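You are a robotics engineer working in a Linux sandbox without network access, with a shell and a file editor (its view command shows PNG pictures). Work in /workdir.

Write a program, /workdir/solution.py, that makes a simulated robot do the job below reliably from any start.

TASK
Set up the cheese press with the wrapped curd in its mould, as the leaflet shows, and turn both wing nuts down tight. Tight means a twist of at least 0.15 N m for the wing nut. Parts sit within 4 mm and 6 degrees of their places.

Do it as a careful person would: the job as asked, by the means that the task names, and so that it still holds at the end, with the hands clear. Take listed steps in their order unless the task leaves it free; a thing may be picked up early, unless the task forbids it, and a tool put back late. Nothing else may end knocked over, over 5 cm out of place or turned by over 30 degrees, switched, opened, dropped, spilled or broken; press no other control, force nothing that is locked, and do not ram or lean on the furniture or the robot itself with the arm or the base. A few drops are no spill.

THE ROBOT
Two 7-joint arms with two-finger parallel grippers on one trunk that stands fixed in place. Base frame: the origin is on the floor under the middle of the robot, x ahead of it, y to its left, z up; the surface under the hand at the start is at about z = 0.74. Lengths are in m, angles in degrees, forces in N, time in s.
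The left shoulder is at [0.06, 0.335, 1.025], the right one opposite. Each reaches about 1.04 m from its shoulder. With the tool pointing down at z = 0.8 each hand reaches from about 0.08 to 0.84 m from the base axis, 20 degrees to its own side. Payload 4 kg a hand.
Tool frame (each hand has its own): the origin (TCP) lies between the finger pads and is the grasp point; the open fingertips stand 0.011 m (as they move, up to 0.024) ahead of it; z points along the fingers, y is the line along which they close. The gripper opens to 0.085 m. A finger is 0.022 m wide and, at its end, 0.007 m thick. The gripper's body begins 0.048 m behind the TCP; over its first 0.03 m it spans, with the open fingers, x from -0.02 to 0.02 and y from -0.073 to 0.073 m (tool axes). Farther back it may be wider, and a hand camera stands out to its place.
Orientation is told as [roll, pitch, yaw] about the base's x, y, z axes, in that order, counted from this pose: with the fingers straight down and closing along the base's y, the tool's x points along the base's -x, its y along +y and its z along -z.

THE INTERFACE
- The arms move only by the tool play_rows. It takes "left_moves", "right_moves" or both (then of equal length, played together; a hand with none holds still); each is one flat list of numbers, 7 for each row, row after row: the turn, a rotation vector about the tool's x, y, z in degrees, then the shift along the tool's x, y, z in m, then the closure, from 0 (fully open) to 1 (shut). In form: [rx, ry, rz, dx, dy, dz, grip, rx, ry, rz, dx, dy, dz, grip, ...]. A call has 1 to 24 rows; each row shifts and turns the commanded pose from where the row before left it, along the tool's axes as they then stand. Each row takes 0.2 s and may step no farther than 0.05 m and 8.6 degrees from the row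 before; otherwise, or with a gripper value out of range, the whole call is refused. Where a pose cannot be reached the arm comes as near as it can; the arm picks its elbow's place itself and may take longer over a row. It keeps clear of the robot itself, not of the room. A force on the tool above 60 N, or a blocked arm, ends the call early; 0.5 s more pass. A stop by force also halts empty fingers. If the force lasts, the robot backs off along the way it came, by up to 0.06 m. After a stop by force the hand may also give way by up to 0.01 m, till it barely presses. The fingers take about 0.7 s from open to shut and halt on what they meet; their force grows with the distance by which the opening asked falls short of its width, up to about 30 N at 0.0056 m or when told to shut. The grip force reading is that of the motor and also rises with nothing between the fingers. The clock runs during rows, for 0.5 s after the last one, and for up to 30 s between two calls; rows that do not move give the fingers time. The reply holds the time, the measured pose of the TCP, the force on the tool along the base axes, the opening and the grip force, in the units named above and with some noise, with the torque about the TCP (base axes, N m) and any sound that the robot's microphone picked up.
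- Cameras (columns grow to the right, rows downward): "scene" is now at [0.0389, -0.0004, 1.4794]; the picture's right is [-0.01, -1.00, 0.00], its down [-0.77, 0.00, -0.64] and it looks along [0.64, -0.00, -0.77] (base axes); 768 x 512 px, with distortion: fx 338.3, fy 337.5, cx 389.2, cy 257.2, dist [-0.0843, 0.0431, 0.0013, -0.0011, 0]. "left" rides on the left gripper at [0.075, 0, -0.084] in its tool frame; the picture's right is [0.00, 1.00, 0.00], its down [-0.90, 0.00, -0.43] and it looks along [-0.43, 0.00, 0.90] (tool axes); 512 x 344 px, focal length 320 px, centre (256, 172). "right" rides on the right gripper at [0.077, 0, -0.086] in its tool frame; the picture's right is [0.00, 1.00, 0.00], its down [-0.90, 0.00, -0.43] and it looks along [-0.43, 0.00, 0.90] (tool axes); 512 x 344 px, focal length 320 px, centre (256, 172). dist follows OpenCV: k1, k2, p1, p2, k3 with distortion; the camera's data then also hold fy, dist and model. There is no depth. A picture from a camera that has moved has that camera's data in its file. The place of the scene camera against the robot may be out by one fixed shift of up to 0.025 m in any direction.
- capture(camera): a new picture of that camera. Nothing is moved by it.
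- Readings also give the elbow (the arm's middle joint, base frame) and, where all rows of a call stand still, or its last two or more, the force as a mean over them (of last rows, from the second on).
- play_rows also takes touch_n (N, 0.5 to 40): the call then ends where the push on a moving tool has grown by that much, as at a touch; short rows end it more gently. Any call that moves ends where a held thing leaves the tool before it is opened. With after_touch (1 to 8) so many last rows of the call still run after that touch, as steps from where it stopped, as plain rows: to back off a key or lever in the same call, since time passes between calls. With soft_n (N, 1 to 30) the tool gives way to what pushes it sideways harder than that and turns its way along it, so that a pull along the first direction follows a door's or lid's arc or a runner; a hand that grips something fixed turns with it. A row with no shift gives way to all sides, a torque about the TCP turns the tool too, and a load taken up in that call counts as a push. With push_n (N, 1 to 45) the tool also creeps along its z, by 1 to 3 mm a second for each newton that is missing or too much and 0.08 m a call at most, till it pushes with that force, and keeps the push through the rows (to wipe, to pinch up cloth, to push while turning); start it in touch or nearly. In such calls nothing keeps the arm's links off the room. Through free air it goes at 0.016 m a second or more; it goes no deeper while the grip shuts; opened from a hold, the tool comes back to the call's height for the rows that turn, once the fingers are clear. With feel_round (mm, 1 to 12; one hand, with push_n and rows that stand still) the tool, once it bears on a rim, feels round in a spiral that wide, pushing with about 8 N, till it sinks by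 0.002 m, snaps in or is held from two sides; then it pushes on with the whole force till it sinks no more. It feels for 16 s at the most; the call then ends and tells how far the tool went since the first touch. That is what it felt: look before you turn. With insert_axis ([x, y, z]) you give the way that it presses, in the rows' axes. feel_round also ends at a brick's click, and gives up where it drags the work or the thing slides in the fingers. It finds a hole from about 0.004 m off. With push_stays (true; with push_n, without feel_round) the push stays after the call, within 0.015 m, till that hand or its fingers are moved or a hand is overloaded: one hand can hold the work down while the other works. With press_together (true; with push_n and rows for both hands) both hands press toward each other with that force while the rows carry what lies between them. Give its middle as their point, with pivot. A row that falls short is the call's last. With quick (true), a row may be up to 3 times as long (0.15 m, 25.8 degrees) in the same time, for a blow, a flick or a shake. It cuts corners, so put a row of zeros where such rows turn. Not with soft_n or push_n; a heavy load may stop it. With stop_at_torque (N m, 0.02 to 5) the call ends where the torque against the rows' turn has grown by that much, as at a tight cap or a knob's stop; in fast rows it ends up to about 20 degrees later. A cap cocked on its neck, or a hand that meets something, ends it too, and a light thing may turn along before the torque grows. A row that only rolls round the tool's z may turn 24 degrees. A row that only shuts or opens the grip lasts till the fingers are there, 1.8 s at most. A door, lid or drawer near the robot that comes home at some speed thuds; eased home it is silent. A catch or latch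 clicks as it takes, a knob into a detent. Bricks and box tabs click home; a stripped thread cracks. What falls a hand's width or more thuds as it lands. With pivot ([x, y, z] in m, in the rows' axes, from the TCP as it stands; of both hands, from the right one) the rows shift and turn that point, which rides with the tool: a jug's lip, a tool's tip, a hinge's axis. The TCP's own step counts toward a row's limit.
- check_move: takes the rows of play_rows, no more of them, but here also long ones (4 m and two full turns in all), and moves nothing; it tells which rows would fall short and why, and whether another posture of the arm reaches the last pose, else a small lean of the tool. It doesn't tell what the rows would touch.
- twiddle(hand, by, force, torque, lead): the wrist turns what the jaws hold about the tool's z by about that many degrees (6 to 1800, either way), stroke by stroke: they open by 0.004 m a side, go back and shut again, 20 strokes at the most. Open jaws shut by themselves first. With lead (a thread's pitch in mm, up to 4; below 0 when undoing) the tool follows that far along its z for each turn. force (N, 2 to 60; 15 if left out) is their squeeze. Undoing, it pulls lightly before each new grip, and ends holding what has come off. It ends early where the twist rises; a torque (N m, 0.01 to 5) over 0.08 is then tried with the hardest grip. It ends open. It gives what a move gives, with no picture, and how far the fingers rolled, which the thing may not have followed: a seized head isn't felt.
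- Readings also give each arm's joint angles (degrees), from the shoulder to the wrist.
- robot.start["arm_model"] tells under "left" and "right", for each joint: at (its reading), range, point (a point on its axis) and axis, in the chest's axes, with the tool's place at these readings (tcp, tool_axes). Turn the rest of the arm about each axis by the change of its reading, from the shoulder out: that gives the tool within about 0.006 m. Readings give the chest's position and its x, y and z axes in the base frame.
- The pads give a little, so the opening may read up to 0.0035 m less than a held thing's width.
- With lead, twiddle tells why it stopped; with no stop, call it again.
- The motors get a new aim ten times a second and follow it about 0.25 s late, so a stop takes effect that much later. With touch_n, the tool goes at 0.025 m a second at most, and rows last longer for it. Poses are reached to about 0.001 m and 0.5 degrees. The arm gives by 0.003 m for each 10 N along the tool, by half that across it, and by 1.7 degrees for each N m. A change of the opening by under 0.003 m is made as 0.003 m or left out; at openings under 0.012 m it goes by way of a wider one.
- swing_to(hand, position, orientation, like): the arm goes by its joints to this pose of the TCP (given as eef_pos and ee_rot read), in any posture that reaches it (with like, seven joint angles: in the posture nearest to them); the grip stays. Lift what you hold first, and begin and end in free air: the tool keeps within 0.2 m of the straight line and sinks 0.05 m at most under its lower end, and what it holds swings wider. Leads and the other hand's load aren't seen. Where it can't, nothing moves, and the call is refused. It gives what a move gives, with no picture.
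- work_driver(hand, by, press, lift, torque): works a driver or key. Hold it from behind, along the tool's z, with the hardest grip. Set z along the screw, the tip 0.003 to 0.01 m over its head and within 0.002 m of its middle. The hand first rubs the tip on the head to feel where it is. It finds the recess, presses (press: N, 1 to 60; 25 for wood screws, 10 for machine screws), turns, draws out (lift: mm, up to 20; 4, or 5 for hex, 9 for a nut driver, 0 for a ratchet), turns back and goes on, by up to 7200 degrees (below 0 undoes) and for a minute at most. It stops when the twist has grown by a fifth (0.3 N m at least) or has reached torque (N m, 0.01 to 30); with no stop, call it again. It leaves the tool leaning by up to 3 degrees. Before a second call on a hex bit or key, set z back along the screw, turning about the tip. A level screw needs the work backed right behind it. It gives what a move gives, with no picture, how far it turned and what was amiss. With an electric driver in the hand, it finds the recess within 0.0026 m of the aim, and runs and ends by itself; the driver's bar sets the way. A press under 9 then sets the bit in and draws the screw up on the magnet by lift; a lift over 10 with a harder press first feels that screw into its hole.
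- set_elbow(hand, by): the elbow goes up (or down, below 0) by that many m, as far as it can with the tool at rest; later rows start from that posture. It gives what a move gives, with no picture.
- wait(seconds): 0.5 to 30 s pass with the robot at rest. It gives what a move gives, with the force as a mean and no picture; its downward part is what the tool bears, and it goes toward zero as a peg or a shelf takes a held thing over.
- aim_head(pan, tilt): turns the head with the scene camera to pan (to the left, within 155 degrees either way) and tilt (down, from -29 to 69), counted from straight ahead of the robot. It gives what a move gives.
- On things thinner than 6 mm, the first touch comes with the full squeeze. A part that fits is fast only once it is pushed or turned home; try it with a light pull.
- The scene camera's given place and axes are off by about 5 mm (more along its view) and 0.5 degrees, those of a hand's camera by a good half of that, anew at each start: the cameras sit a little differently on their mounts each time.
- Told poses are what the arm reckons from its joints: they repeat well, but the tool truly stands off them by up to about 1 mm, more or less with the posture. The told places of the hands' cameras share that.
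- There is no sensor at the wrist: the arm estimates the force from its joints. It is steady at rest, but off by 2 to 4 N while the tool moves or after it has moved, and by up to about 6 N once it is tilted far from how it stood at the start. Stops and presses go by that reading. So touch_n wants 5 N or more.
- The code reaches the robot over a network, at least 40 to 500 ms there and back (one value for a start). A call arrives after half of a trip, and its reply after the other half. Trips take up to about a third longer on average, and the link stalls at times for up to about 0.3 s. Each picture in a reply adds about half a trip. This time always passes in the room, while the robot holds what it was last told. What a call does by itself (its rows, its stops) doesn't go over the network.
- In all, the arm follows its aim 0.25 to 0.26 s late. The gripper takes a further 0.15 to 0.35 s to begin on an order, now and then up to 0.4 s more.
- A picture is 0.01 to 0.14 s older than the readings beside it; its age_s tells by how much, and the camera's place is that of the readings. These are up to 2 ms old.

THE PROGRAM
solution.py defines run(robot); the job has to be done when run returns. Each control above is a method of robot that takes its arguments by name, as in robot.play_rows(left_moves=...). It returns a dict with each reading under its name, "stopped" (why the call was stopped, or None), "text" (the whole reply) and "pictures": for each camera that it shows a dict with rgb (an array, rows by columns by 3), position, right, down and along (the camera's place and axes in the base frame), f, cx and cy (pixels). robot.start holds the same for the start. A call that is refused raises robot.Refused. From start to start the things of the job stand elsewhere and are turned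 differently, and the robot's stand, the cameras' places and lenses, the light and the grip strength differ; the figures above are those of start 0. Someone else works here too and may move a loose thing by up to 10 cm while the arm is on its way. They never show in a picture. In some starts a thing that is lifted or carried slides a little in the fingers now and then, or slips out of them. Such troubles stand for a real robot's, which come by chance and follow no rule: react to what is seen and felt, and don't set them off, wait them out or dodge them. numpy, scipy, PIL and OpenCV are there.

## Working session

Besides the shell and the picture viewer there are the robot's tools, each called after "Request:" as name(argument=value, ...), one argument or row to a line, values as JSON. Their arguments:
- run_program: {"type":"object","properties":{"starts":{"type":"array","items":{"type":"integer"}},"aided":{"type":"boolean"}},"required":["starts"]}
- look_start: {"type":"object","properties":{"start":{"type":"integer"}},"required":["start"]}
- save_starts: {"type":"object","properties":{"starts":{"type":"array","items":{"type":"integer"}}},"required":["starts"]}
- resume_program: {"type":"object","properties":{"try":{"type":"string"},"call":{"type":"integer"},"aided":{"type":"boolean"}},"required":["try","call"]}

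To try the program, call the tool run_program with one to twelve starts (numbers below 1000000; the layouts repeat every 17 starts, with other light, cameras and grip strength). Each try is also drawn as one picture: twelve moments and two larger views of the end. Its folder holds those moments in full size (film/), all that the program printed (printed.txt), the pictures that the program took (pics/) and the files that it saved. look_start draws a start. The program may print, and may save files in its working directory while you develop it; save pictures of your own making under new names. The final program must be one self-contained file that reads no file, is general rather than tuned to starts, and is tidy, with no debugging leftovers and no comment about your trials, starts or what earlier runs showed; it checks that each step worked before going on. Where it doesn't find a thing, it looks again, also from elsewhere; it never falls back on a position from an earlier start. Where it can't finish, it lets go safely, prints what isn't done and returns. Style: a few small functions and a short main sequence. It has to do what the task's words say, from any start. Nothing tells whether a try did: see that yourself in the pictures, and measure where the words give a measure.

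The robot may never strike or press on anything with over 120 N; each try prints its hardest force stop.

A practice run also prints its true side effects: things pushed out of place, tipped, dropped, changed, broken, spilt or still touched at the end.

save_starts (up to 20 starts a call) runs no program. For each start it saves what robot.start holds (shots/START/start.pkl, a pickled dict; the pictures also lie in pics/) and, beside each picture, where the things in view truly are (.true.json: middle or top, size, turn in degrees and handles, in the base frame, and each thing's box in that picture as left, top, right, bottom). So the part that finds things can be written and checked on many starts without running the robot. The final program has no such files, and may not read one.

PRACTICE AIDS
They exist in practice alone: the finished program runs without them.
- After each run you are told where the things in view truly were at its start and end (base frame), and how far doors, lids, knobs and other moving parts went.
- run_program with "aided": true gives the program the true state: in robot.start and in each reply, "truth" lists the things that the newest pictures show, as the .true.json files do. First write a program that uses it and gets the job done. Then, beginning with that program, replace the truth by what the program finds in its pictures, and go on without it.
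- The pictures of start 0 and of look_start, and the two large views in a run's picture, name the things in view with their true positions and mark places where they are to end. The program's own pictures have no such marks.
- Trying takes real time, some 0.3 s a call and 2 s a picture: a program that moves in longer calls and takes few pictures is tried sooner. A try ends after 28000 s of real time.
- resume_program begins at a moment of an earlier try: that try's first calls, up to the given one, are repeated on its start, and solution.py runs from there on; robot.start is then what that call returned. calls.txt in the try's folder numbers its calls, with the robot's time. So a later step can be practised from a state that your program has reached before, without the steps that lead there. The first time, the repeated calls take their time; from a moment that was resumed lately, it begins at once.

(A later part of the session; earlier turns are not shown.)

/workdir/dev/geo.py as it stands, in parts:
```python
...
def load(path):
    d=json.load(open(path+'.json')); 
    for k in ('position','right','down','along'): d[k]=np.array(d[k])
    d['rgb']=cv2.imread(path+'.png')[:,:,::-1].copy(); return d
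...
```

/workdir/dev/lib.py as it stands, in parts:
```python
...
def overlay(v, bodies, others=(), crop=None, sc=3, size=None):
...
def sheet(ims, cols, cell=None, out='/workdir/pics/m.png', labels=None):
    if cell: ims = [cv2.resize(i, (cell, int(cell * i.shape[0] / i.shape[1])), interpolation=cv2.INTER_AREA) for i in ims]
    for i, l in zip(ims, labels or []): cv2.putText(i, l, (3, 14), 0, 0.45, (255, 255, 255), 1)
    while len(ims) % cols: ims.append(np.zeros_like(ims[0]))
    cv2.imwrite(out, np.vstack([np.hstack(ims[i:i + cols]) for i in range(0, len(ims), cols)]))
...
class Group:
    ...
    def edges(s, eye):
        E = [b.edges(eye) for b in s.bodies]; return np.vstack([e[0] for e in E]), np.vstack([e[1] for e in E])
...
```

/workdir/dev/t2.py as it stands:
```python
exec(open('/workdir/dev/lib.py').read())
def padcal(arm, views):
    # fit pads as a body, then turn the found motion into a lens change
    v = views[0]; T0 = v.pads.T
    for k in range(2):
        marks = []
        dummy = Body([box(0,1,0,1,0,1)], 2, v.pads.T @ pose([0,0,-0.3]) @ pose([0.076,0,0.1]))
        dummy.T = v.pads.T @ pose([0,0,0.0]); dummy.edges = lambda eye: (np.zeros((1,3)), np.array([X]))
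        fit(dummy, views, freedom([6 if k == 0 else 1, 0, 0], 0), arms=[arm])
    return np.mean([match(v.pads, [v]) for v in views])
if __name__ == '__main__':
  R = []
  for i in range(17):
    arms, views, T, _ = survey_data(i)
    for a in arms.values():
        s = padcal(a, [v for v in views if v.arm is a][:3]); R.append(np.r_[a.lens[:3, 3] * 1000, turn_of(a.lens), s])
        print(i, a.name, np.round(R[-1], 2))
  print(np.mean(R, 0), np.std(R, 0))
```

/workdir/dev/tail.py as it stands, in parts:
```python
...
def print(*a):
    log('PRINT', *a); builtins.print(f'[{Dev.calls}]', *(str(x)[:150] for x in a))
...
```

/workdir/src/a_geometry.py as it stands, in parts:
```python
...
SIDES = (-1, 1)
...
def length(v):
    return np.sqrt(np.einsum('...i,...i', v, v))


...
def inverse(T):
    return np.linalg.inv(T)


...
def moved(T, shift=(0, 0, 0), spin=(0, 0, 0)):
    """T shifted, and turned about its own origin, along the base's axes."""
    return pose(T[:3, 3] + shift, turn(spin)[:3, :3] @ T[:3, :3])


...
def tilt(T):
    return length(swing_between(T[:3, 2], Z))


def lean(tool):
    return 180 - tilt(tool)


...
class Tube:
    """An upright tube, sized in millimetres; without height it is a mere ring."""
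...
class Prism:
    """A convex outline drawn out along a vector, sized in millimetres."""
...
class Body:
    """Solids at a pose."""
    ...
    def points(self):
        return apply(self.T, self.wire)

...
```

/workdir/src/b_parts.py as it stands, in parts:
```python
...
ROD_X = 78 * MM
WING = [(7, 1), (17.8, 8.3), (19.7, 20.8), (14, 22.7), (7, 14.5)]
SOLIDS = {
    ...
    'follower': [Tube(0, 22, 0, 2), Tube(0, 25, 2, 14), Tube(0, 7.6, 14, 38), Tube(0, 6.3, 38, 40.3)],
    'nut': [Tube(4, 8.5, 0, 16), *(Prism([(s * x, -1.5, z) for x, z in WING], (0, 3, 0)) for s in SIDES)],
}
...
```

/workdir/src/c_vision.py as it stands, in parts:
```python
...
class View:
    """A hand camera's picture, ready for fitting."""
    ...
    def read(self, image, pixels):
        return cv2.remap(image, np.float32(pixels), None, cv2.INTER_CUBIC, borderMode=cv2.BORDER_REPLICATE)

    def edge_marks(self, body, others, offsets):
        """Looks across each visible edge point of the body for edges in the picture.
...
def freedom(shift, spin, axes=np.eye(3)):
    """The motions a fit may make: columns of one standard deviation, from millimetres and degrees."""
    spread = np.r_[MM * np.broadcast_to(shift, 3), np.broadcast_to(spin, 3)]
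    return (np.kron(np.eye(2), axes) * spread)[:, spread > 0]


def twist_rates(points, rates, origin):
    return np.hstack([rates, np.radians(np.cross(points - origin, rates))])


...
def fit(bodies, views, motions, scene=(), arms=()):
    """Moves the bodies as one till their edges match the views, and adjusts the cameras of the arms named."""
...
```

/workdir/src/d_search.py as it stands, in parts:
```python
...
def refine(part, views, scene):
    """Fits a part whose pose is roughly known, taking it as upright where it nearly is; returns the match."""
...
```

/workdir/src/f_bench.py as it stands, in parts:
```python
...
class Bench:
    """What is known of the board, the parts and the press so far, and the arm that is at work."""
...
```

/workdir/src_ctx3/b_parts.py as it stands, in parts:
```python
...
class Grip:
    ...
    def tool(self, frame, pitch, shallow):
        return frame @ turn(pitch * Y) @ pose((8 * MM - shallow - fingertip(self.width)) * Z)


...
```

View /workdir/runs/022_start0/film.png

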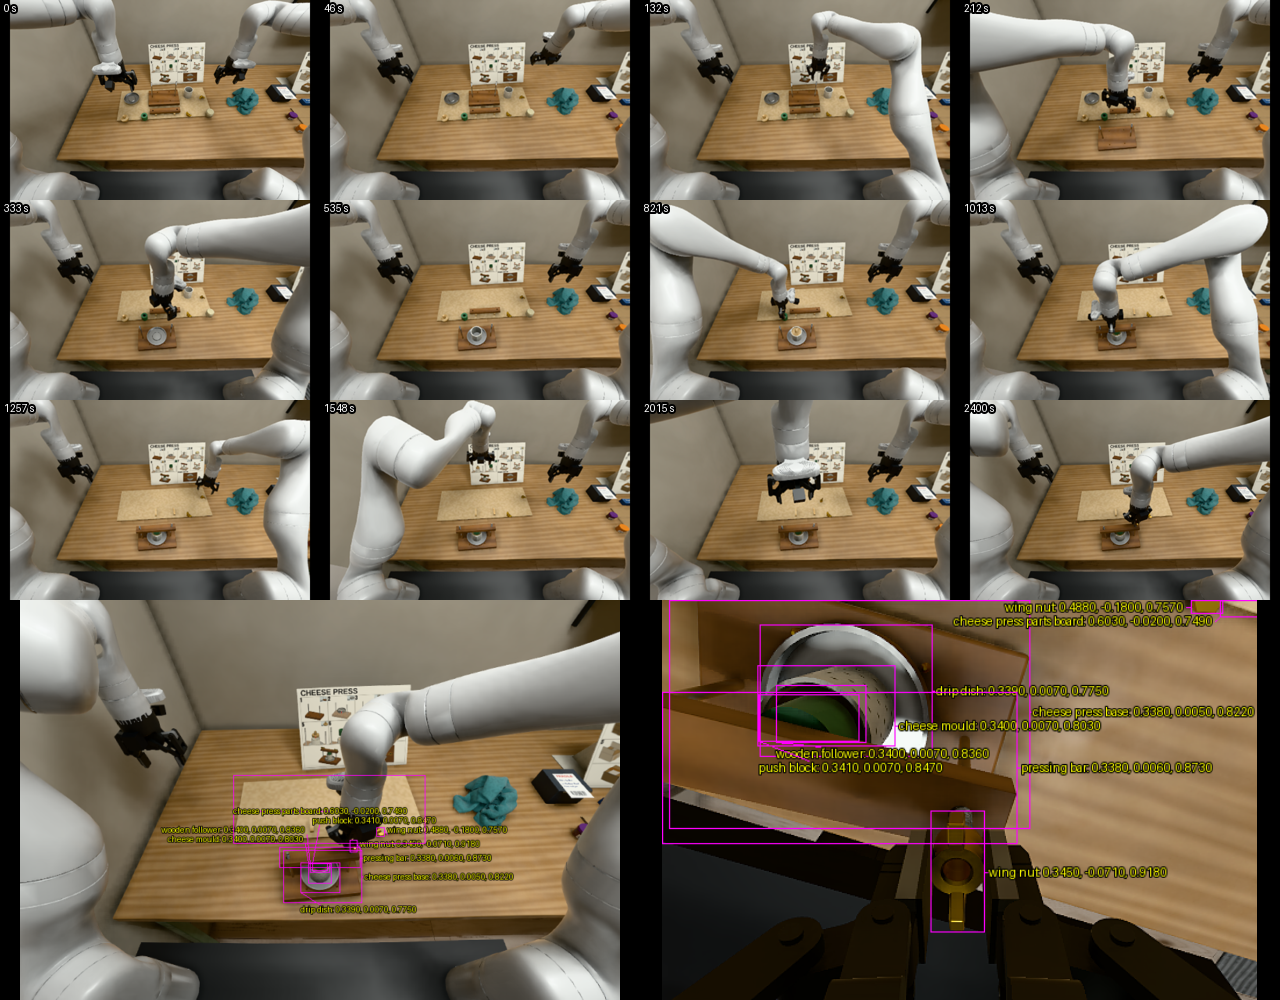

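```bash
cd /workdir; tail -n +163 runs/022_start0/log.txt | grep -v "  press \|search.* board\|n0 v6\|n1 v12\|v4 base" | cut -c1-190 | sed 's/play_rows stopped in row/STOP/; s/the force on the tool changed by as much.*/touch/' | head -130
```

```text
[591 846s p107]   fit 0.68 n5 v1 base [0.338 0.025 0.74 ] tilt 0.0 yaw -85.7 ERR [-0.   0.   0.2] foot 0.0 true tilt 0 yaw 94.0
[595 853s p107]     STOP 12 (left hand): touch
[595 853s p107] lower ends 3.1 above; z 0.8698 F [-1.6 -1.3  0.8] q [ 44.  27.  -5. 108.   4.  45. -41.]
[596 854s p107] jaw 0.0500 width 0.0496 gf 0.0
[614 875s p111] seated True [ 1.2  2.5 90.3] block [0.3406 0.0238 0.8304] tilt 0.0 yaw 80.4 ERR [-0.4 -0.2  0.4] foot 0.4 true tilt 0 yaw -94.0
[614 875s p111] ===== put_on bar real 1083 cpu 153
[651 931s p118] search 0.40 4s bar [ 0.4847 -0.0352  0.7713] tilt 11.0 yaw 93.5 ERR [-35.  -10.3  12.2] foot 9.1 true tilt 0 yaw -87.0
[663 952s p121] search 0.81 2s bar [ 0.5164 -0.0259  0.7586] tilt 0.0 yaw 93.5 ERR [-1.6 -0.9 -0.3] foot -0.4 true tilt 0 yaw -87.0
[675 972s p124] search 0.88 3s bar [ 0.5164 -0.026   0.7586] tilt 0.0 yaw 93.5 ERR [-1.6 -1.  -0.3] foot -0.4 true tilt 0 yaw -87.0
[675 972s p124] plan bar 0s right grip 0 | [ 0.5153 -0.009   0.7871] lean 0 q [ 14.  56. -40.  80.  39.  58.  30.] | [0.3357 0.0406 0.8922] lean 0 q [ 28.  36. -40.  96.  27.  58.  18.]
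[676 977s p124] jaw 0.0520 width 0.0525 gf 0.0
[680 983s p125]   fit 0.72 n1 v1 bar [ 0.5162 -0.0266  0.7586] tilt 0.0 yaw 93.5 ERR [-1.8 -1.6 -0.3] foot -0.4 true tilt 0 yaw -87.0
[684 989s p125] lower ends 0.2 above; z 0.7873 F [ 1.2 -1.   1. ] q [ 12.  59. -46.  80.  44.  61.  28.]
[685 991s p125] jaw 0.0000 width 0.0318 gf 29.3
[688 994s p126]   fit 0.68 n1 v1 bar [ 0.5151 -0.0255  0.7734] tilt 0.5 yaw 93.8 ERR [-1.  -0.5  0.5] foot -0.0 true tilt 0 yaw -87.0
[688 994s p126]   hold [-16.5  -1.   28.3] [179.2  -0.6   0. ] w 0.0318
[694 1002s p127]   fit 0.61 n1 v1 bar [0.3367 0.0218 0.9177] tilt 0.6 yaw 94.6 ERR [-1.4 -1.2  0.8] foot 0.6 true tilt 0 yaw -86.0
[694 1002s p127]   hold [-18.2  -0.9  28.2] [179.3  -0.7   0.2] w 0.0318
[694 1002s p127]   fit 0.70 n6 v1 base [0.337  0.0238 0.7397] tilt 0.0 yaw -85.4 ERR [-1.  -1.2 -0.1] foot -0.3 true tilt 0 yaw 94.0
[698 1005s p128]   fit 0.67 n1 v1 bar [0.3367 0.0241 0.9096] tilt 0.1 yaw 94.6 ERR [-1.3 -1.9  0.7] foot 0.5 true tilt 1 yaw -86.0
[698 1005s p128]   hold [-17.9  -1.2  28.5] [179.2  -0.6  -0.1] w 0.0318
[698 1005s p128]   fit 0.70 n6 v1 base [0.3369 0.0238 0.7397] tilt 0.0 yaw -85.5 ERR [-1.1 -1.2 -0.1] foot -0.3 true tilt 0 yaw 94.0
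[702 1013s p128] lower ends 2.2 above; z 0.8924 F [ 0.6 -1.3  5.4] q [ 22.  41. -52.  94.  35.  63.  10.]
[703 1014s p128] jaw 0.0450 width 0.0451 gf 0.1
[722 1039s p132] seated True [ -0.5  -0.8 123.9] bar [0.3362 0.0245 0.8643] tilt 0.0 yaw 94.3 ERR [-0.8 -1.5  0.4] foot 0.3 true tilt 0 yaw -86.0
[722 1039s p132] ===== put_on nut real 1272 cpu 171
[735 1059s p135] search 0.61 5s nut [ 0.6478 -0.2924  0.7586] tilt 89.1 yaw -81.8 ERR [-1.4 -1.1  0.8] foot 7.1 true tilt 90 yaw -81.0
[735 1059s p135] plan nut 0s right
[735 1059s p135] plan nut 11s right grip 1 | [ 0.6273 -0.2956  0.7737] lean 1 q [-17.  59. -40.  77.  39.  59. -21.] | [ 0.6123 -0.1486  0.7723] lean 0 q [ -1.  60. -40.  75.  40.  59.  75.]
[736 1077s p135] jaw 0.0520 width 0.0522 gf 0.1
[740 1082s p136]   fit 0.60 n1 v1 nut [ 0.6479 -0.2932  0.7586] tilt 89.1 yaw -81.8 ERR [-1.3 -1.9  0.8] foot 7.1 true tilt 90 yaw -81.0
[742 1087s p136] lower ends 0.0 above; z 0.7737 F [ 0.3 -1.3  0.8] q [-11.  56. -27.  77.  27.  55. -13.]
[743 1089s p136] jaw 0.0300 width 0.0292 gf 6.5
[744 1092s p136] jaw 0.0520 width 0.0525 gf 0.2
[744 1092s p136] PRINT Trying again: the fingers missed the nut
[812 1160s p148] search 0.55 3s nut [ 0.6486 -0.2964  0.7626] tilt 86.8 yaw -79.9 ERR [-0.6 -1.2  5.2] foot 11.1 true tilt 90 yaw -77.0
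[812 1160s p148] search 0.57 3s nut [ 0.4831 -0.1688  0.7574] tilt 89.2 yaw 42.4 ERR [-0.3 -0.2 -0.4] foot 5.9 true tilt 90 yaw 42.0
[868 1257s p159] search 0.55 5s nut [ 0.6483 -0.295   0.7585] tilt 89.1 yaw -78.0 ERR [-0.8 -0.5  0.7] foot 7.0 true tilt 90 yaw -77.0
[868 1257s p159] plan nut 0s right
[868 1257s p159] plan nut 10s right grip 1 | [ 0.6281 -0.2997  0.7736] lean 1 q [-17.  59. -40.  76.  39.  59. -17.] | [ 0.6121 -0.1488  0.7723] lean 0 q [ -1.  60. -40.  75.  40.  59.  75.]
[869 1274s p159] jaw 0.0520 width 0.0525 gf 0.1
[873 1277s p160]   fit 0.62 n1 v1 nut [ 0.6483 -0.2958  0.7585] tilt 89.1 yaw -78.0 ERR [-0.8 -1.2  0.7] foot 7.0 true tilt 90 yaw -77.0
[874 1280s p160] lower ends 0.1 above; z 0.7737 F [ 0.4 -1.   0.7] q [ -8.  54. -21.  77.  20.  53.  -4.]
[875 1282s p160]     STOP 1 (right hand): the held thing left the tool; the commanded pose is now the measured one
[875 1282s p160] jaw 0.0300 width 0.0266 gf 4.8
[876 1284s p160] jaw 0.0520 width 0.0525 gf 0.1
[876 1284s p160] PRINT Trying again: the fingers missed the nut
[944 1352s p172] search 0.53 4s nut [ 0.6496 -0.2991  0.7619] tilt 84.8 yaw -76.3 ERR [-0.4 -1.6  4.9] foot 10.5 true tilt 90 yaw -74.0
[944 1352s p172] search 0.58 4s nut [ 0.483 -0.169  0.757] tilt 88.9 yaw 42.4 ERR [-0.4 -0.5 -0.8] foot 5.5 true tilt 90 yaw 42.0
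[1001 1450s p183] search 0.63 5s nut [ 0.6492 -0.2977  0.7584] tilt 89.2 yaw -74.6 ERR [-0.8 -0.7  0.6] foot 6.9 true tilt 90 yaw -74.0
[1001 1450s p183] plan nut 0s right
[1001 1450s p183] plan nut 12s right grip 1 | [ 0.6291 -0.3032  0.7735] lean 1 q [-17.  59. -40.  77.  41.  59. -15.] | [ 0.5988 -0.1402  0.7723] lean 0 q [ -1.  59. -40.  77.  40.  58. -47.
[1002 1470s p183] jaw 0.0520 width 0.0525 gf 0.0
[1006 1475s p184]   fit 0.60 n1 v1 nut [ 0.6493 -0.298   0.7584] tilt 89.2 yaw -74.6 ERR [-0.7 -1.   0.6] foot 6.9 true tilt 90 yaw -74.0
[1010 1482s p184] lower ends -0.2 above; z 0.7733 F [-0.3 -1.6  0.5] q [-12.  56. -30.  77.  31.  56.  -9.]
[1011 1483s p184] jaw 0.0300 width 0.0296 gf 7.3
[1012 1485s p184] jaw 0.0520 width 0.0525 gf 0.1
[1012 1485s p184] PRINT Trying again: the fingers missed the nut
[1081 1557s p196] search 0.61 4s nut [ 0.6505 -0.2993  0.7564] tilt 88.1 yaw -69.3 ERR [-1.1 -0.4 -1.2] foot 4.9 true tilt 90 yaw -68.0
[1081 1557s p196] search 0.57 4s nut [ 0.483  -0.1688  0.7576] tilt 89.0 yaw 42.5 ERR [-0.3 -0.2 -0.2] foot 6.1 true tilt 90 yaw 42.0
[1138 1663s p207] search 0.62 6s nut [ 0.6503 -0.2992  0.7578] tilt 89.2 yaw -68.8 ERR [-1.3 -0.4 -0.1] foot 6.3 true tilt 90 yaw -68.0
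[1138 1663s p207] plan nut 0s right
[1138 1663s p207] plan nut 14s right grip 2 | [ 0.6416 -0.3024  0.7743] lean 1 q [-16.  60. -40.  74.  41.  61.  82.] | [ 0.5202 -0.0254  0.7739] lean 0 q [  12.   57.  -40.   82.   41.   56
[1139 1684s p207] jaw 0.0340 width 0.0344 gf 0.1
[1144 1691s p208]   fit 0.57 n1 v1 nut [ 0.6501 -0.2994  0.7578] tilt 89.2 yaw -68.8 ERR [-1.5 -0.6 -0.1] foot 6.3 true tilt 90 yaw -68.0
[1145 1695s p208] lower ends -0.2 above; z 0.7741 F [ 0.8 -1.4  0.7] q [-17.  61. -43.  74.  44.  62.  79.]
[1146 1696s p208] jaw 0.0000 width 0.0204 gf 29.9
[1149 1699s p209]   fit 0.53 n1 v1 nut [ 0.6486 -0.2994  0.7746] tilt 89.0 yaw -68.4 ERR [-2.  -0.6  1.8] foot 8.1 true tilt 89 yaw -69.0
[1149 1699s p209]   hold [ 0.   8.8 14.2] [  18.7 -117.3  116.7] w 0.0204
[1155 1710s p209]     STOP 10 (right hand): touch
[1156 1712s p209]     STOP 3 (right hand): touch
[1156 1712s p209] lower ends 8.0 above; z 0.7739 F [ 0.2 -1.   0.4] q [ 32.  50.  -2.  83.   2.  47. -95.]
[1157 1713s p209] jaw 0.0340 width 0.0337 gf 0.2
[1173 1735s p212] search 0.67 6s nut [ 0.511  -0.0313  0.7576] tilt 87.5 yaw 119.4 ERR [-1.2 -0.6  0.1] foot 6.1 true tilt 90 yaw 120.0
[1173 1735s p212] plan nut 0s right
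[1173 1735s p212] plan nut 9s right grip 1 | [ 0.5319 -0.0192  0.773 ] lean 12 q [ 17.  66. -40.  60.  35.  77. -23.] | [ 0.5291 -0.0384  0.7738] lean 75 q [-13.  88. -40.  58. -24.  80. 128
[1174 1752s p212] jaw 0.0520 width 0.0522 gf 0.0
[1178 1756s p213]   fit 0.63 n1 v1 nut [ 0.5106 -0.0311  0.7576] tilt 87.5 yaw 119.4 ERR [-1.6 -0.4  0.1] foot 6.1 true tilt 90 yaw 120.0
[1182 1763s p213] lower ends -0.3 above; z 0.7727 F [ 0.7 -1.8 -0.8] q [ 23.  62. -24.  61.  21.  73. -15.]
[1183 1765s p213] jaw 0.0300 width 0.0392 gf 29.2
[1186 1767s p214]   fit 0.64 n1 v1 nut [ 0.5115 -0.03    0.7743] tilt 89.1 yaw 118.3 ERR [0.5 0.4 2.5] foot 8.8 true tilt 90 yaw 119.0
[1186 1767s p214]   hold [-19.8  -1.1  18. ] [-94.3  65.6 -73.3] w 0.0392
[1193 1778s p214]     STOP 8 (right hand): touch
[1194 1780s p214]     STOP 3 (right hand): touch
[1194 1780s p214] lower ends 12.2 above; z 0.7780 F [-1.7  0.   1. ] q [-21. 101. -75.  58.  14.  77. 106.]
[1195 1781s p214] jaw 0.0540 width 0.0536 gf 0.1
[1209 1800s p217] search 0.47 6s nut [ 0.5198 -0.0275  0.7494] tilt 0.0 yaw 9.7 ERR [-1.2 -0.5  0.8] foot 0.4 true tilt 0 yaw -170.0
[1209 1800s p217] plan nut 2s right grip 0 | [ 0.5198 -0.0275  0.7778] lean 0 q [ 12.  57. -40.  82.  40.  56. -53.] | [ 0.3424 -0.0537  0.9178] lean 0 q [  15.   26.  -40.  106.   20.   55.
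[1210 1810s p217] jaw 0.0300 width 0.0303 gf 0.0
[1215 1817s p218]   fit 0.45 n1 v1 nut [ 0.5204 -0.0272  0.7494] tilt 0.0 yaw 9.7 ERR [-0.6 -0.2  0.8] foot 0.4 true tilt 0 yaw -170.0
[1219 1824s p218] lower ends -0.5 above; z 0.7773 F [ 0.  -1.4  0.4] q [ 25.  51. -15.  82.  15.  49. -35.]
[1220 1825s p218] jaw 0.0000 width 0.0181 gf 29.8
[1223 1828s p219]   fit 0.45 n1 v1 nut [ 0.5214 -0.0262  0.7663] tilt 0.3 yaw 12.4 ERR [ 0.4 -0.2  2.7] foot 2.3 true tilt 0 yaw -170.0
[1223 1828s p219]   hold [ 2.4  0.1 26.1] [-179.9    4.1    1.1] w 0.0181
[1230 1837s p220]   fit 0.42 n1 v1 nut [ 0.345  -0.0571  0.9222] tilt 1.7 yaw -53.4 ERR [ 0.7 -2.2  3.6] foot 4.0 true tilt 1 yaw 125.0
[1230 1837s p220]   hold [ 3.8  0.3 25. ] [-178.8    3.5    0.2] w 0.0181
[1230 1837s p220]   fit 0.68 n7 v1 base [0.3375 0.0241 0.7404] tilt 0.0 yaw -85.8 ERR [-0.5 -0.9  0.6] foot 0.4 true tilt 0 yaw 94.0
[1235 1841s p221]   fit 0.42 n1 v1 nut [ 0.3438 -0.0538  0.9108] tilt 0.5 yaw -54.4 ERR [ 0.9 -2.8  4.2] foot 4.7 true tilt 1 yaw 124.0
[1235 1841s p221]   hold [ 4.2  0.3 24.8] [-178.9    2.6    0.3] w 0.0181
[1235 1841s p221]   fit 0.65 n7 v1 base [0.3375 0.0242 0.7404] tilt 0.0 yaw -85.8 ERR [-0.5 -0.8  0.6] foot 0.4 true tilt 0 yaw 94.0
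[1238 1846s p221]     STOP 4 (right hand): touch
[1239 1847s p221]     STOP 3 (right hand): touch
[1239 1847s p221] lower ends 19.0 above; z 0.9312 F [ 0.2 -1.8  1. ] q [  41.   20.   -4.  104.    1.   56. -102.]
[1242 1849s p222]   fit 0.43 n1 v1 nut [ 0.344  -0.0535  0.9119] tilt 3.2 yaw -54.5 ERR [ 0.7 -3.   3.3] foot 4.5 true tilt 3 yaw 124.0
[1242 1849s p222]   hold [ 4.7  0.1 24.7] [-178.6    3.2    5.3] w 0.0181
[1242 1849s p222]   fit 0.66 n7 v1 base [0.3377 0.0242 0.7404] tilt 0.0 yaw -85.9 ERR [-0.3 -0.8  0.6] foot 0.4 true tilt 0 yaw 94.0
[1247 1854s p223]   fit 0.40 n1 v1 nut [ 0.3432 -0.0529  0.9106] tilt 0.2 yaw -54.8 ERR [ 1.2 -2.9  3. ] foot 3.6 true tilt 1 yaw 124.0
[1247 1854s p223]   hold [ 4.8  0.5 24.7] [-178.9    2.7    5.2] w 0.0181
[1247 1854s p223]   fit 0.65 n7 v1 base [0.3373 0.0239 0.7404] tilt 0.0 yaw -85.8 ERR [-0.7 -1.1  0.6] foot 0.4 true tilt 0 yaw 94.0
[1251 1859s p223]     STOP 4 (right hand): touch
[1252 1860s p223]     STOP 3 (right hand): touch
[1252 1860s p223] lower ends 19.7 above; z 0.9321 F [ 0.8 -2.2 -0.7] q [ 38.  20.  -5. 105.  -2.  55. -98.]
[1255 1862s p224]   fit 0.41 n1 v1 nut [ 0.3441 -0.053   0.9126] tilt 1.6 yaw -55.4 ERR [ 0.8 -2.8  2.9] foot 4.3 true tilt 2 yaw 123.0
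[1255 1862s p224]   hold [ 4.6  0.1 24.9] [-178.9    1.7    7.4] w 0.0181
[1255 1862s p224]   fit 0.63 n7 v1 base [0.3374 0.0243 0.7404] tilt 0.0 yaw -85.8 ERR [-0.6 -0.7  0.6] foot 0.4 true tilt 0 yaw 94.0
[1260 1867s p225]   fit 0.43 n1 v1 nut [ 0.3424 -0.0529  0.9107] tilt 0.6 yaw -55.8 ERR [ 0.4 -2.8  3.1] foot 3.6 true tilt 2 yaw 123.0
[1260 1867s p225]   hold [ 4.4  0.3 24.5] [-179.1    1.9    7.8] w 0.0181
[1260 1867s p225]   fit 0.64 n7 v1 base [0.3373 0.0242 0.7404] tilt 0.0 yaw -85.8 ERR [-0.7 -0.8  0.6] foot 0.4 true tilt 0 yaw 94.0
[1264 1872s p225]     STOP 3 (right hand): touch
[1265 1873s p225]     STOP 3 (right hand): touch
[1265 1873s p225] lower ends 19.9 above; z 0.9321 F [-0.7 -1.1  0.5] q [ 37.  19.  -5. 106.  -4.  55. -96.]
[1268 1875s p226]   fit 0.43 n1 v1 nut [ 0.3414 -0.0544  0.9124] tilt 0.5 yaw -55.9 ERR [ 1.3 -3.4  3.8] foot 3.4 true tilt 1 yaw 123.0
[1268 1875s p226]   hold [ 5.   0.4 24.3] [-178.9    1.6    8. ] w 0.0181
[1268 1875s p226]   fit 0.62 n7 v1 base [0.3374 0.0239 0.7404] tilt 0.0 yaw -85.8 ERR [-0.6 -1.1  0.6] foot 0.4 true tilt 0 yaw 94.0
[1273 1880s p227]   fit 0.44 n1 v1 nut [ 0.3433 -0.0544  0.9097] tilt 0.4 yaw -56.0 ERR [ 1.3 -3.3  3.1] foot 3.7 true tilt 1 yaw 123.0
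[1273 1880s p227]   hold [ 4.9  0.2 24.4] [-178.8    1.7    8.6] w 0.0181
[1273 1880s p227]   fit 0.63 n7 v1 base [0.3373 0.024  0.7404] tilt 0.0 yaw -85.7 ERR [-0.7 -1.   0.6] foot 0.4 true tilt 0 yaw 94.0
[1277 1885s p227]     STOP 8 (right hand): touch
[1278 1887s p227]     STOP 2 (right hand): touch
[1278 1887s p227] lower ends 5.2 above; z 0.9174 F [ 0.2 -4.4  1.9] q [ 36.  21.  -5. 107.  -5.  52. -95.]
```

```bash
cd /workdir; ls runs/022_start0/pics | head -5; ls runs/022_start0/pics | wc -l; ls runs/022_start0; cat dev/ref.py | head -60; du -sh runs
```

```text
000_left.json
000_left.png
000_right.json
000_right.png
000_scene.json
574
calls.txt
dev.pkl
film
film.png
log.txt
pics
printed.txt
solution.py
exec(open('/workdir/dev/t2.py').read().split("if __name__")[0])
from scipy.spatial import cKDTree
OFFS = np.arange(-8, 9, dtype=np.float32) / 2
def measure(view, body, others=(), width=1.0):
    P, rate, mark = view.edge_marks(body, others, OFFS)
    pull = mark * np.exp(-0.5 * (OFFS / width) ** 2)
    w = pull.sum(1) / (pull.sum(1) + 0.3); want = pull @ OFFS / (pull.sum(1) + 1e-9)
    return P, rate, w, want
def param_rates(view, build, p, T, step, P, rate):
    J = []
    for k in range(len(p)):
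        q = np.array(p, float); q[k] += 1e-3
        E = Body(build(q), step, T).edges(view.T[:3, 3])[0]
        d, i = cKDTree(E).query(P); J.append(np.where(d < 2e-5, ((E[i] - P) * rate).sum(1) / 1e-3, 0))
    return np.transpose(J)
LM = freedom([3, 3, 6], 0.4)
def lens_rates(view, P, rate): return -twist_rates(P, rate, view.T[:3, 3]) @ np.kron(np.eye(2), view.T[:3, :3]) @ LM
def schur(Jg, Jl, w, r):
    A = Jl.T * w @ Jl + np.eye(Jl.shape[1]); B = Jl.T * w @ Jg
    return Jg.T * w @ Jg - B.T @ np.linalg.solve(A, B), Jg.T @ (w * r) - B.T @ np.linalg.solve(A, Jl.T @ (w * r))
504M	runs
```

```bash
cd /workdir; ls runs/022_start0/pics | grep png | sed -n 1,12p; cat >> dev/lib.py <<'EOF'
class Run:
    """Pictures and states of a try."""
    def __init__(s, name):
        s.dir = f'/workdir/runs/{name}'; s.D = pickle.load(open(s.dir + '/dev.pkl', 'rb')); s.P = s.D['pics']
        s.files = [f for f in sorted(glob.glob(s.dir + '/pics/*.png'), key=lambda f: int(os.path.basename(f).split('_')[0])) if not os.path.basename(f).startswith('000')]
    def bench(s, k):
        b = Bench(types.SimpleNamespace(start=s.D['start'], Refused=KeyError)); S = s.P[k - 1]['state']
        for p, T in zip(b.scene, S['poses']): p.T = T
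        for p, o in zip(b.parts, S['offsets']): p.offset = o
        for sd, a in b.arms.items(): a.lens, a.opening = S['lens'][sd], S['opening'][sd]
        b.press, b.arm = [b.parts[i] for i in S['press']], b.arms[S['side']]; b.arm.T = s.P[k - 1]['T']; b.arm.width = s.P[k - 1]['width']
        return b
    def view(s, k, b):
        e = s.P[k - 1]; arm = b.arms[1 if e['arm'] == 'left' else -1]; keep = arm.T, arm.width; arm.T, arm.width = e['T'], e['width']
        d = json.load(open(s.files[k - 1][:-4] + '.json')); d['rgb'] = cv2.imread(s.files[k - 1])[:, :, ::-1].copy()
        v = View(d, arm); v.rgb = d['rgb']; v.truth = e['truth']; v.tool = e['T']; arm.T, arm.width = keep
        assert length(v.told[:3, 3] - e['told'][:3, 3]) < 1e-3
        return v
    def truth(s, k, part):
        return min([t for t in s.P[k - 1]['truth'] if t['name'].split()[-1] == part.kind], key=lambda t: length(part.centre - t['centre']))
EOF
cat > dev/t22.py <<'EOF'
exec(open('/workdir/dev/lib.py').read())
R=Run('022_start0'); ims=[]
for k,st in ((215,218),(216,218),(217,218),(218,219),(219,220),(221,222),(133,136),(134,136),(135,136),(214,215)):
    b=R.bench(st); v=R.view(k,b); nut=b.parts[-2]
    if k in(219,221,214): nut.T=v.tool@inverse(R.P[st-1]['T'])@nut.T if k!=214 else R.bench(214).parts[-2].T
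    ims.append(cv2.resize(overlay(v,[],crop=nut,sc=5),(380,380)))
sheet(ims,5)
EOF
python dev/t22.py
```

```text
000_left.png
000_right.png
000_scene.png
011_left.png
016_left.png
021_left.png
025_left.png
031_left.png
036_left.png
043_right.png
049_right.png
054_right.png
```

View /workdir/pics/m.png

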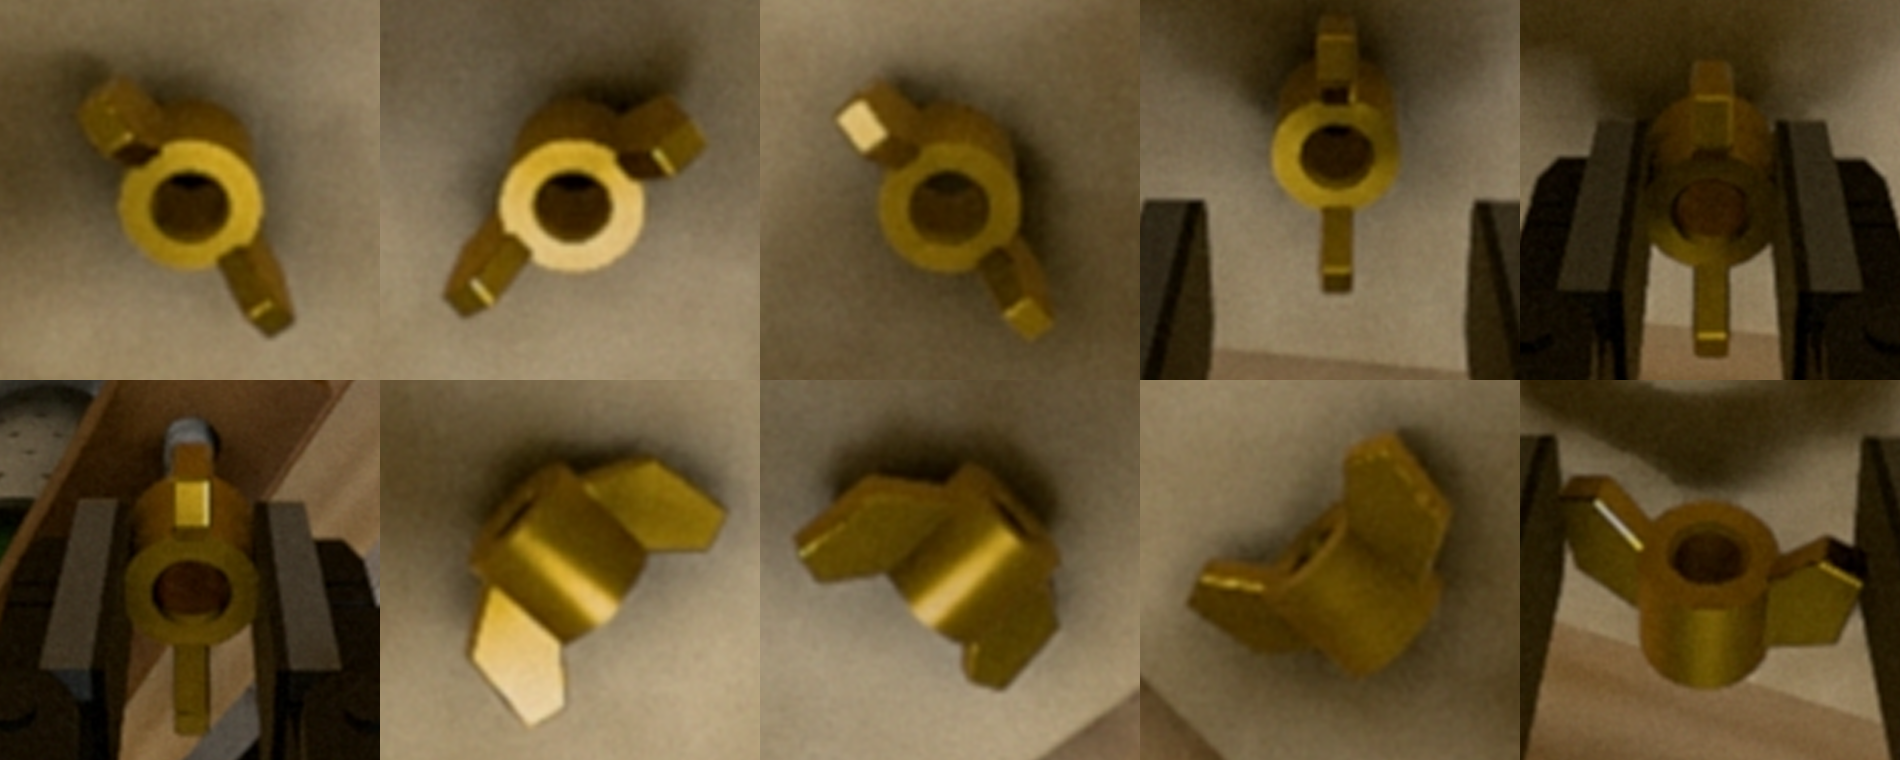

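```bash
cd /workdir; export OMP_NUM_THREADS=1 OPENBLAS_NUM_THREADS=1; cat >> dev/lib.py <<'EOF'
from scipy.spatial import cKDTree
OFFS = np.arange(-8, 9, dtype=np.float32) / 2
def measure(view, body, others=(), width=1.0):
    P, rate, mark = view.edge_marks(body, others, OFFS)
    pull = mark * np.exp(-0.5 * (OFFS / width) ** 2)
    return P, rate, pull.sum(1) / (pull.sum(1) + 0.3), pull @ OFFS / (pull.sum(1) + 1e-9)
def param_rates(view, build, p, T, step, P, rate):
    J = []
    for k in range(len(p)):
        q = np.array(p, float); q[k] += 1e-3
        E = Body(build(q), step, T).edges(view.T[:3, 3])[0]
        d, i = cKDTree(E).query(P); J.append(np.where(d < 2e-5, ((E[i] - P) * rate).sum(1) / 1e-3, 0))
    return np.transpose(J)
def schur(Jg, Jl, w, r):
    A = Jl.T * w @ Jl + np.eye(Jl.shape[1]); B = Jl.T * w @ Jg
    return Jg.T * w @ Jg - B.T @ np.linalg.solve(A, B), Jg.T @ (w * r) - B.T @ np.linalg.solve(A, Jl.T @ (w * r))
def refit_dims(build, p, groups, step=1, rounds=(2, 1.5, 1.2, 1, 1, 0.8, 0.8, 0.8)):
    p = np.array(p, float); M = freedom(1.5, 3)
    for width in rounds:
        H, g, qs = np.eye(len(p)) * 2, np.zeros(len(p)), []
        for G in groups:
            body = Body(build(p), step, G['T']); qs.append(fit([body], G['views'], freedom(0.7, 2))); G['T'] = body.T
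            Jg, Jl, W, Rr = [], [], [], []
            for v in G['views']:
                P, rate, w, r = measure(v, body, (), width)
                Jg.append(param_rates(v, build, p, body.T, step, P, rate)); Jl.append(twist_rates(P, rate, body.centre) @ M); W.append(w); Rr.append(r)
            h, gg = schur(np.vstack(Jg), np.vstack(Jl), np.concatenate(W), np.concatenate(Rr)); H += h; g += gg
        p += 1.5 * np.linalg.solve(H, g); print(np.round(p, 2), np.round(qs, 2), flush=True)
    return p
EOF
cat > dev/t23.py <<'EOF'
exec(open('/workdir/dev/lib.py').read())
R=Run('022_start0'); groups=[]
for ks,st in (((215,216,217,218),218),((133,134,135,136),136),((157,158,159,160),160),((181,182,183,184),184),((205,206,207,208),208),((210,211,212,213),213)):
    b=R.bench(st); groups.append(dict(T=b.parts[-2].T, views=[R.view(k,b) for k in ks], b=b, st=st))
def build(p):
    W=np.reshape(p[4:],(-1,2))
    return [Tube(p[0],p[1],0,p[2]), *(Prism([(s*x,-p[3],z) for x,z in W],(0,2*p[3],0)) for s in SIDES)]
p=refit_dims(build,[4.6,8.7,15.5,2.1,*np.ravel(WING)],groups)
ims=[]
for G in groups:
    body=Body(build(p),1,G['T']); body.kind='nut'; t=R.truth(G['st'],body); print(np.round(1000*(body.centre-t['centre']),1), 'low',body.points()[:,2].min().round(4), round(tilt(body.T),1))
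for G in (groups[0],groups[1],groups[5]):
    body=Body(build(p),1,G['T']); ims+=[cv2.resize(overlay(v,[body],crop=body,sc=5),(400,400)) for v in G['views']]
sheet(ims,4)
EOF
python dev/t23.py
```

```text
[ 4.91  8.95 16.07  2.15  6.6   1.61 17.62  8.32 19.31 20.66 14.22 22.24  7.17 14.36] [0.66 0.58 0.56 0.61 0.61 0.64]
[ 5.18  8.85 16.09  2.21  6.53  1.74 17.7   8.32 19.47 20.7  14.19 22.41  7.11 14.42] [0.7  0.63 0.61 0.66 0.64 0.66]
[ 5.28  8.89 16.1   2.22  6.48  1.83 17.67  8.32 19.41 20.74 14.17 22.39  7.05 14.47] [0.69 0.64 0.61 0.67 0.64 0.67]
[ 5.27  8.9  16.09  2.23  6.46  1.89 17.68  8.33 19.41 20.77 14.13 22.38  7.05 14.48] [0.68 0.64 0.61 0.67 0.64 0.67]
[ 5.27  8.9  16.08  2.23  6.46  1.89 17.69  8.32 19.4  20.76 14.13 22.39  7.07 14.46] [0.69 0.64 0.62 0.67 0.64 0.67]
[ 5.24  8.92 16.03  2.25  6.44  1.94 17.66  8.28 19.41 20.75 14.11 22.37  7.05 14.48] [0.69 0.64 0.61 0.66 0.64 0.67]
[ 5.23  8.92 16.01  2.24  6.43  1.96 17.66  8.26 19.4  20.74 14.1  22.36  7.07 14.46] [0.7  0.64 0.62 0.67 0.64 0.67]
[ 5.23  8.93 16.01  2.25  6.43  1.97 17.66  8.24 19.4  20.74 14.1  22.35  7.08 14.46] [0.7  0.64 0.62 0.67 0.63 0.67]
[-1.  -0.5  1. ] low 0.7497 0.6
[-1.3 -1.4  0.1] low 0.7491 89.6
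[-0.7 -0.8  0.1] low 0.7491 89.8
[-0.6 -0.7 -0. ] low 0.749 89.4
[-1.2 -0.4 -0. ] low 0.7489 89.4
[-1.4 -0.6 -0.2] low 0.7487 89.0
```

View /workdir/pics/m.png

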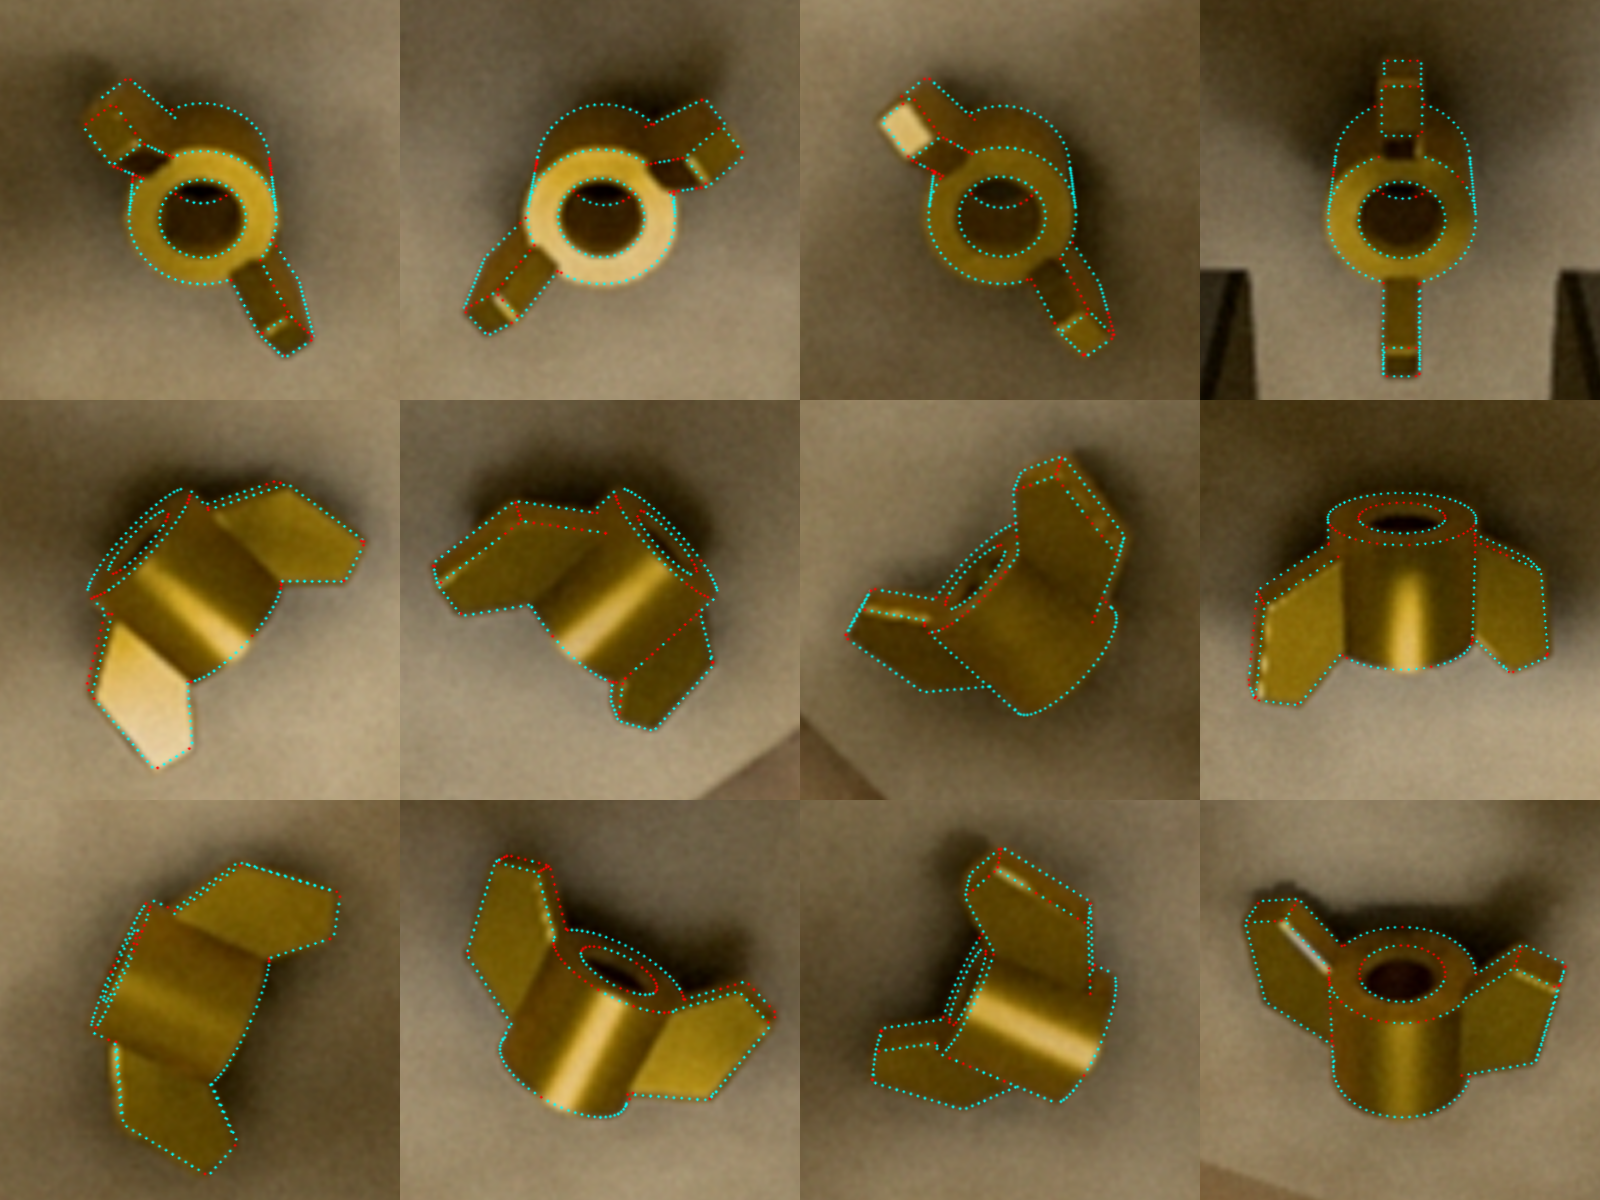

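```bash
cd /workdir; export OMP_NUM_THREADS=1 OPENBLAS_NUM_THREADS=1
python - <<'EOF'
import re
f='src/b_parts.py'; s=open(f).read()
s=s.replace("WING = [(7, 1), (17.8, 8.3), (19.7, 20.8), (14, 22.7), (7, 14.5)]","WING = [(6.4, 2), (17.7, 8.2), (19.4, 20.7), (14.1, 22.4), (7.1, 14.5)]")
s=s.replace("[Tube(4, 8.5, 0, 16), *(Prism([(s * x, -1.5, z) for x, z in WING], (0, 3, 0)) for s in SIDES)]","[Tube(5.2, 9, 0, 16), *(Prism([(s * x, -2.25, z) for x, z in WING], (0, 4.5, 0)) for s in SIDES)]")
open(f,'w').write(s)
EOF
cat > dev/t24.py <<'EOF'
exec(open('/workdir/dev/lib.py').read())
R=Run('022_start0'); ims=[]
b=R.bench(218); nut=b.parts[-2]; refine(nut,[R.view(k,b) for k in (215,216,217)],b.scene); print(nut.T[:3,3])
hold=inverse(R.P[218]['T'])@moved(nut.T,0.015*Z); print('prior',hold[:3,3]*1000)
for k in range(219,228):
    b=R.bench(k); v=R.view(k,b); nut=b.parts[-2]; nut.T=v.tool@hold
    q=fit([nut],[v],freedom((3,1,3),(2,5,2),v.tool[:3,:3]),b.scene); h=inverse(v.tool)@nut.T
    print(k,round(q,2),np.round(h[:3,3]*1000,1),round(lean(h),1),np.round(1000*(nut.centre-R.truth(k,nut)['centre']),1))
b=R.bench(78)
for k in (75,76,77,78): ims.append(cv2.resize(overlay(R.view(k,b),[b.parts[3]],crop=b.parts[3],sc=4),(400,400)))
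b=R.bench(125)
for k in (116,117,118,119): ims.append(cv2.resize(overlay(R.view(k,b),[b.parts[6]],b.scene,sc=1),(400,400)))
sheet(ims,4)
EOF
python dev/t24.py; sed -n '/put_on bar/,/plan bar/p' runs/022_start0/log.txt | cut -c1-170
```

```text
[ 0.52   -0.0276  0.7499]
prior [ 0.7539  1.1392 27.5419]
219 0.69 [ 1.4 -0.3 27.3] 1.5 [-0.7 -0.3  1.3]
220 0.67 [ 1.9  0.3 27.5] 0.6 [-0.3 -0.6  0.9]
221 0.66 [ 2.1  0.4 27.5] 0.7 [-0.3 -1.1  1.3]
222 0.66 [ 2.9  0.2 26.7] 3.2 [-0.2 -1.5  1. ]
223 0.67 [ 2.8  0.5 27.3] 3.6 [ 0.  -1.1  0.4]
224 0.64 [ 2.7  0.2 27.2] 5.0 [-0.3 -1.1  0.6]
225 0.67 [ 2.5  0.4 26.8] 5.2 [-0.8 -1.1  0.8]
226 0.65 [ 3.2  0.6 26.6] 5.5 [ 0.1 -1.7  1.6]
227 0.67 [ 2.8  0.4 27. ] 5.7 [-0.  -1.4  0.6]
[614 875s p111] ===== put_on bar real 1083 cpu 153
[637 909s p115]   fit 0.70 n6 v4 base [0.337  0.0237 0.7393] tilt 0.0 yaw -85.4 ERR [-1.  -1.3 -0.5] foot -0.7 true tilt 0 yaw 94.0
[637 909s p115]   fit 0.60 n1 v4 base [0.3371 0.0237 0.7397] tilt 0.0 yaw -85.5 ERR [-0.9 -1.3 -0.1] foot -0.3 true tilt 0 yaw 94.0 lens right [-0.7  4.2  3.3] [ 0.22  0.
[637 909s p115]   press 0.66 rel [ 0.3  1.4 25.9] dish [0.3385 0.0234 0.7657] tilt 0.3 yaw 3.3 ERR [-0.5 -1.6 -0.3] foot -0.7 true tilt 0 yaw -83.0
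[637 909s p115]   press 0.73 rel [ 0.1  1.9 30.1] mould [0.339  0.0237 0.7699] tilt 0.1 yaw 124.5 ERR [-1.1 -1.3 -0.1] foot -0.2 true tilt 0 yaw 38.0
[637 909s p115]   press 0.01 rel [-1.7  1.3 34.6] curd [0.3382 0.0254 0.7743] tilt 0.2 yaw -85.7 ERR [-0.7 -1.5 -1.5] foot -1.8 true tilt 0 yaw -80.0
[637 909s p115]   press 0.65 rel [ 0.3  2.4 76. ] follower [0.3394 0.0236 0.8158] tilt 0.4 yaw -160.4 ERR [-0.7 -0.5 -0.1] foot -0.4 true tilt 0 yaw 35.0
[637 909s p115]   press 0.81 rel [ 1.   2.5 89.8] block [0.3396 0.0228 0.8295] tilt 0.1 yaw 80.6 ERR [-1.4 -1.2 -0.5] foot -0.5 true tilt 0 yaw -94.0
[651 931s p118] search 0.40 4s bar [ 0.4847 -0.0352  0.7713] tilt 11.0 yaw 93.5 ERR [-35.  -10.3  12.2] foot 9.1 true tilt 0 yaw -87.0
[663 952s p121] search 0.81 2s bar [ 0.5164 -0.0259  0.7586] tilt 0.0 yaw 93.5 ERR [-1.6 -0.9 -0.3] foot -0.4 true tilt 0 yaw -87.0
[675 972s p124] search 0.88 3s bar [ 0.5164 -0.026   0.7586] tilt 0.0 yaw 93.5 ERR [-1.6 -1.  -0.3] foot -0.4 true tilt 0 yaw -87.0
[675 972s p124] plan bar 0s right grip 0 | [ 0.5153 -0.009   0.7871] lean 0 q [ 14.  56. -40.  80.  39.  58.  30.] | [0.3357 0.0406 0.8922] lean 0 q [ 28.  36. -40.  96. 
```

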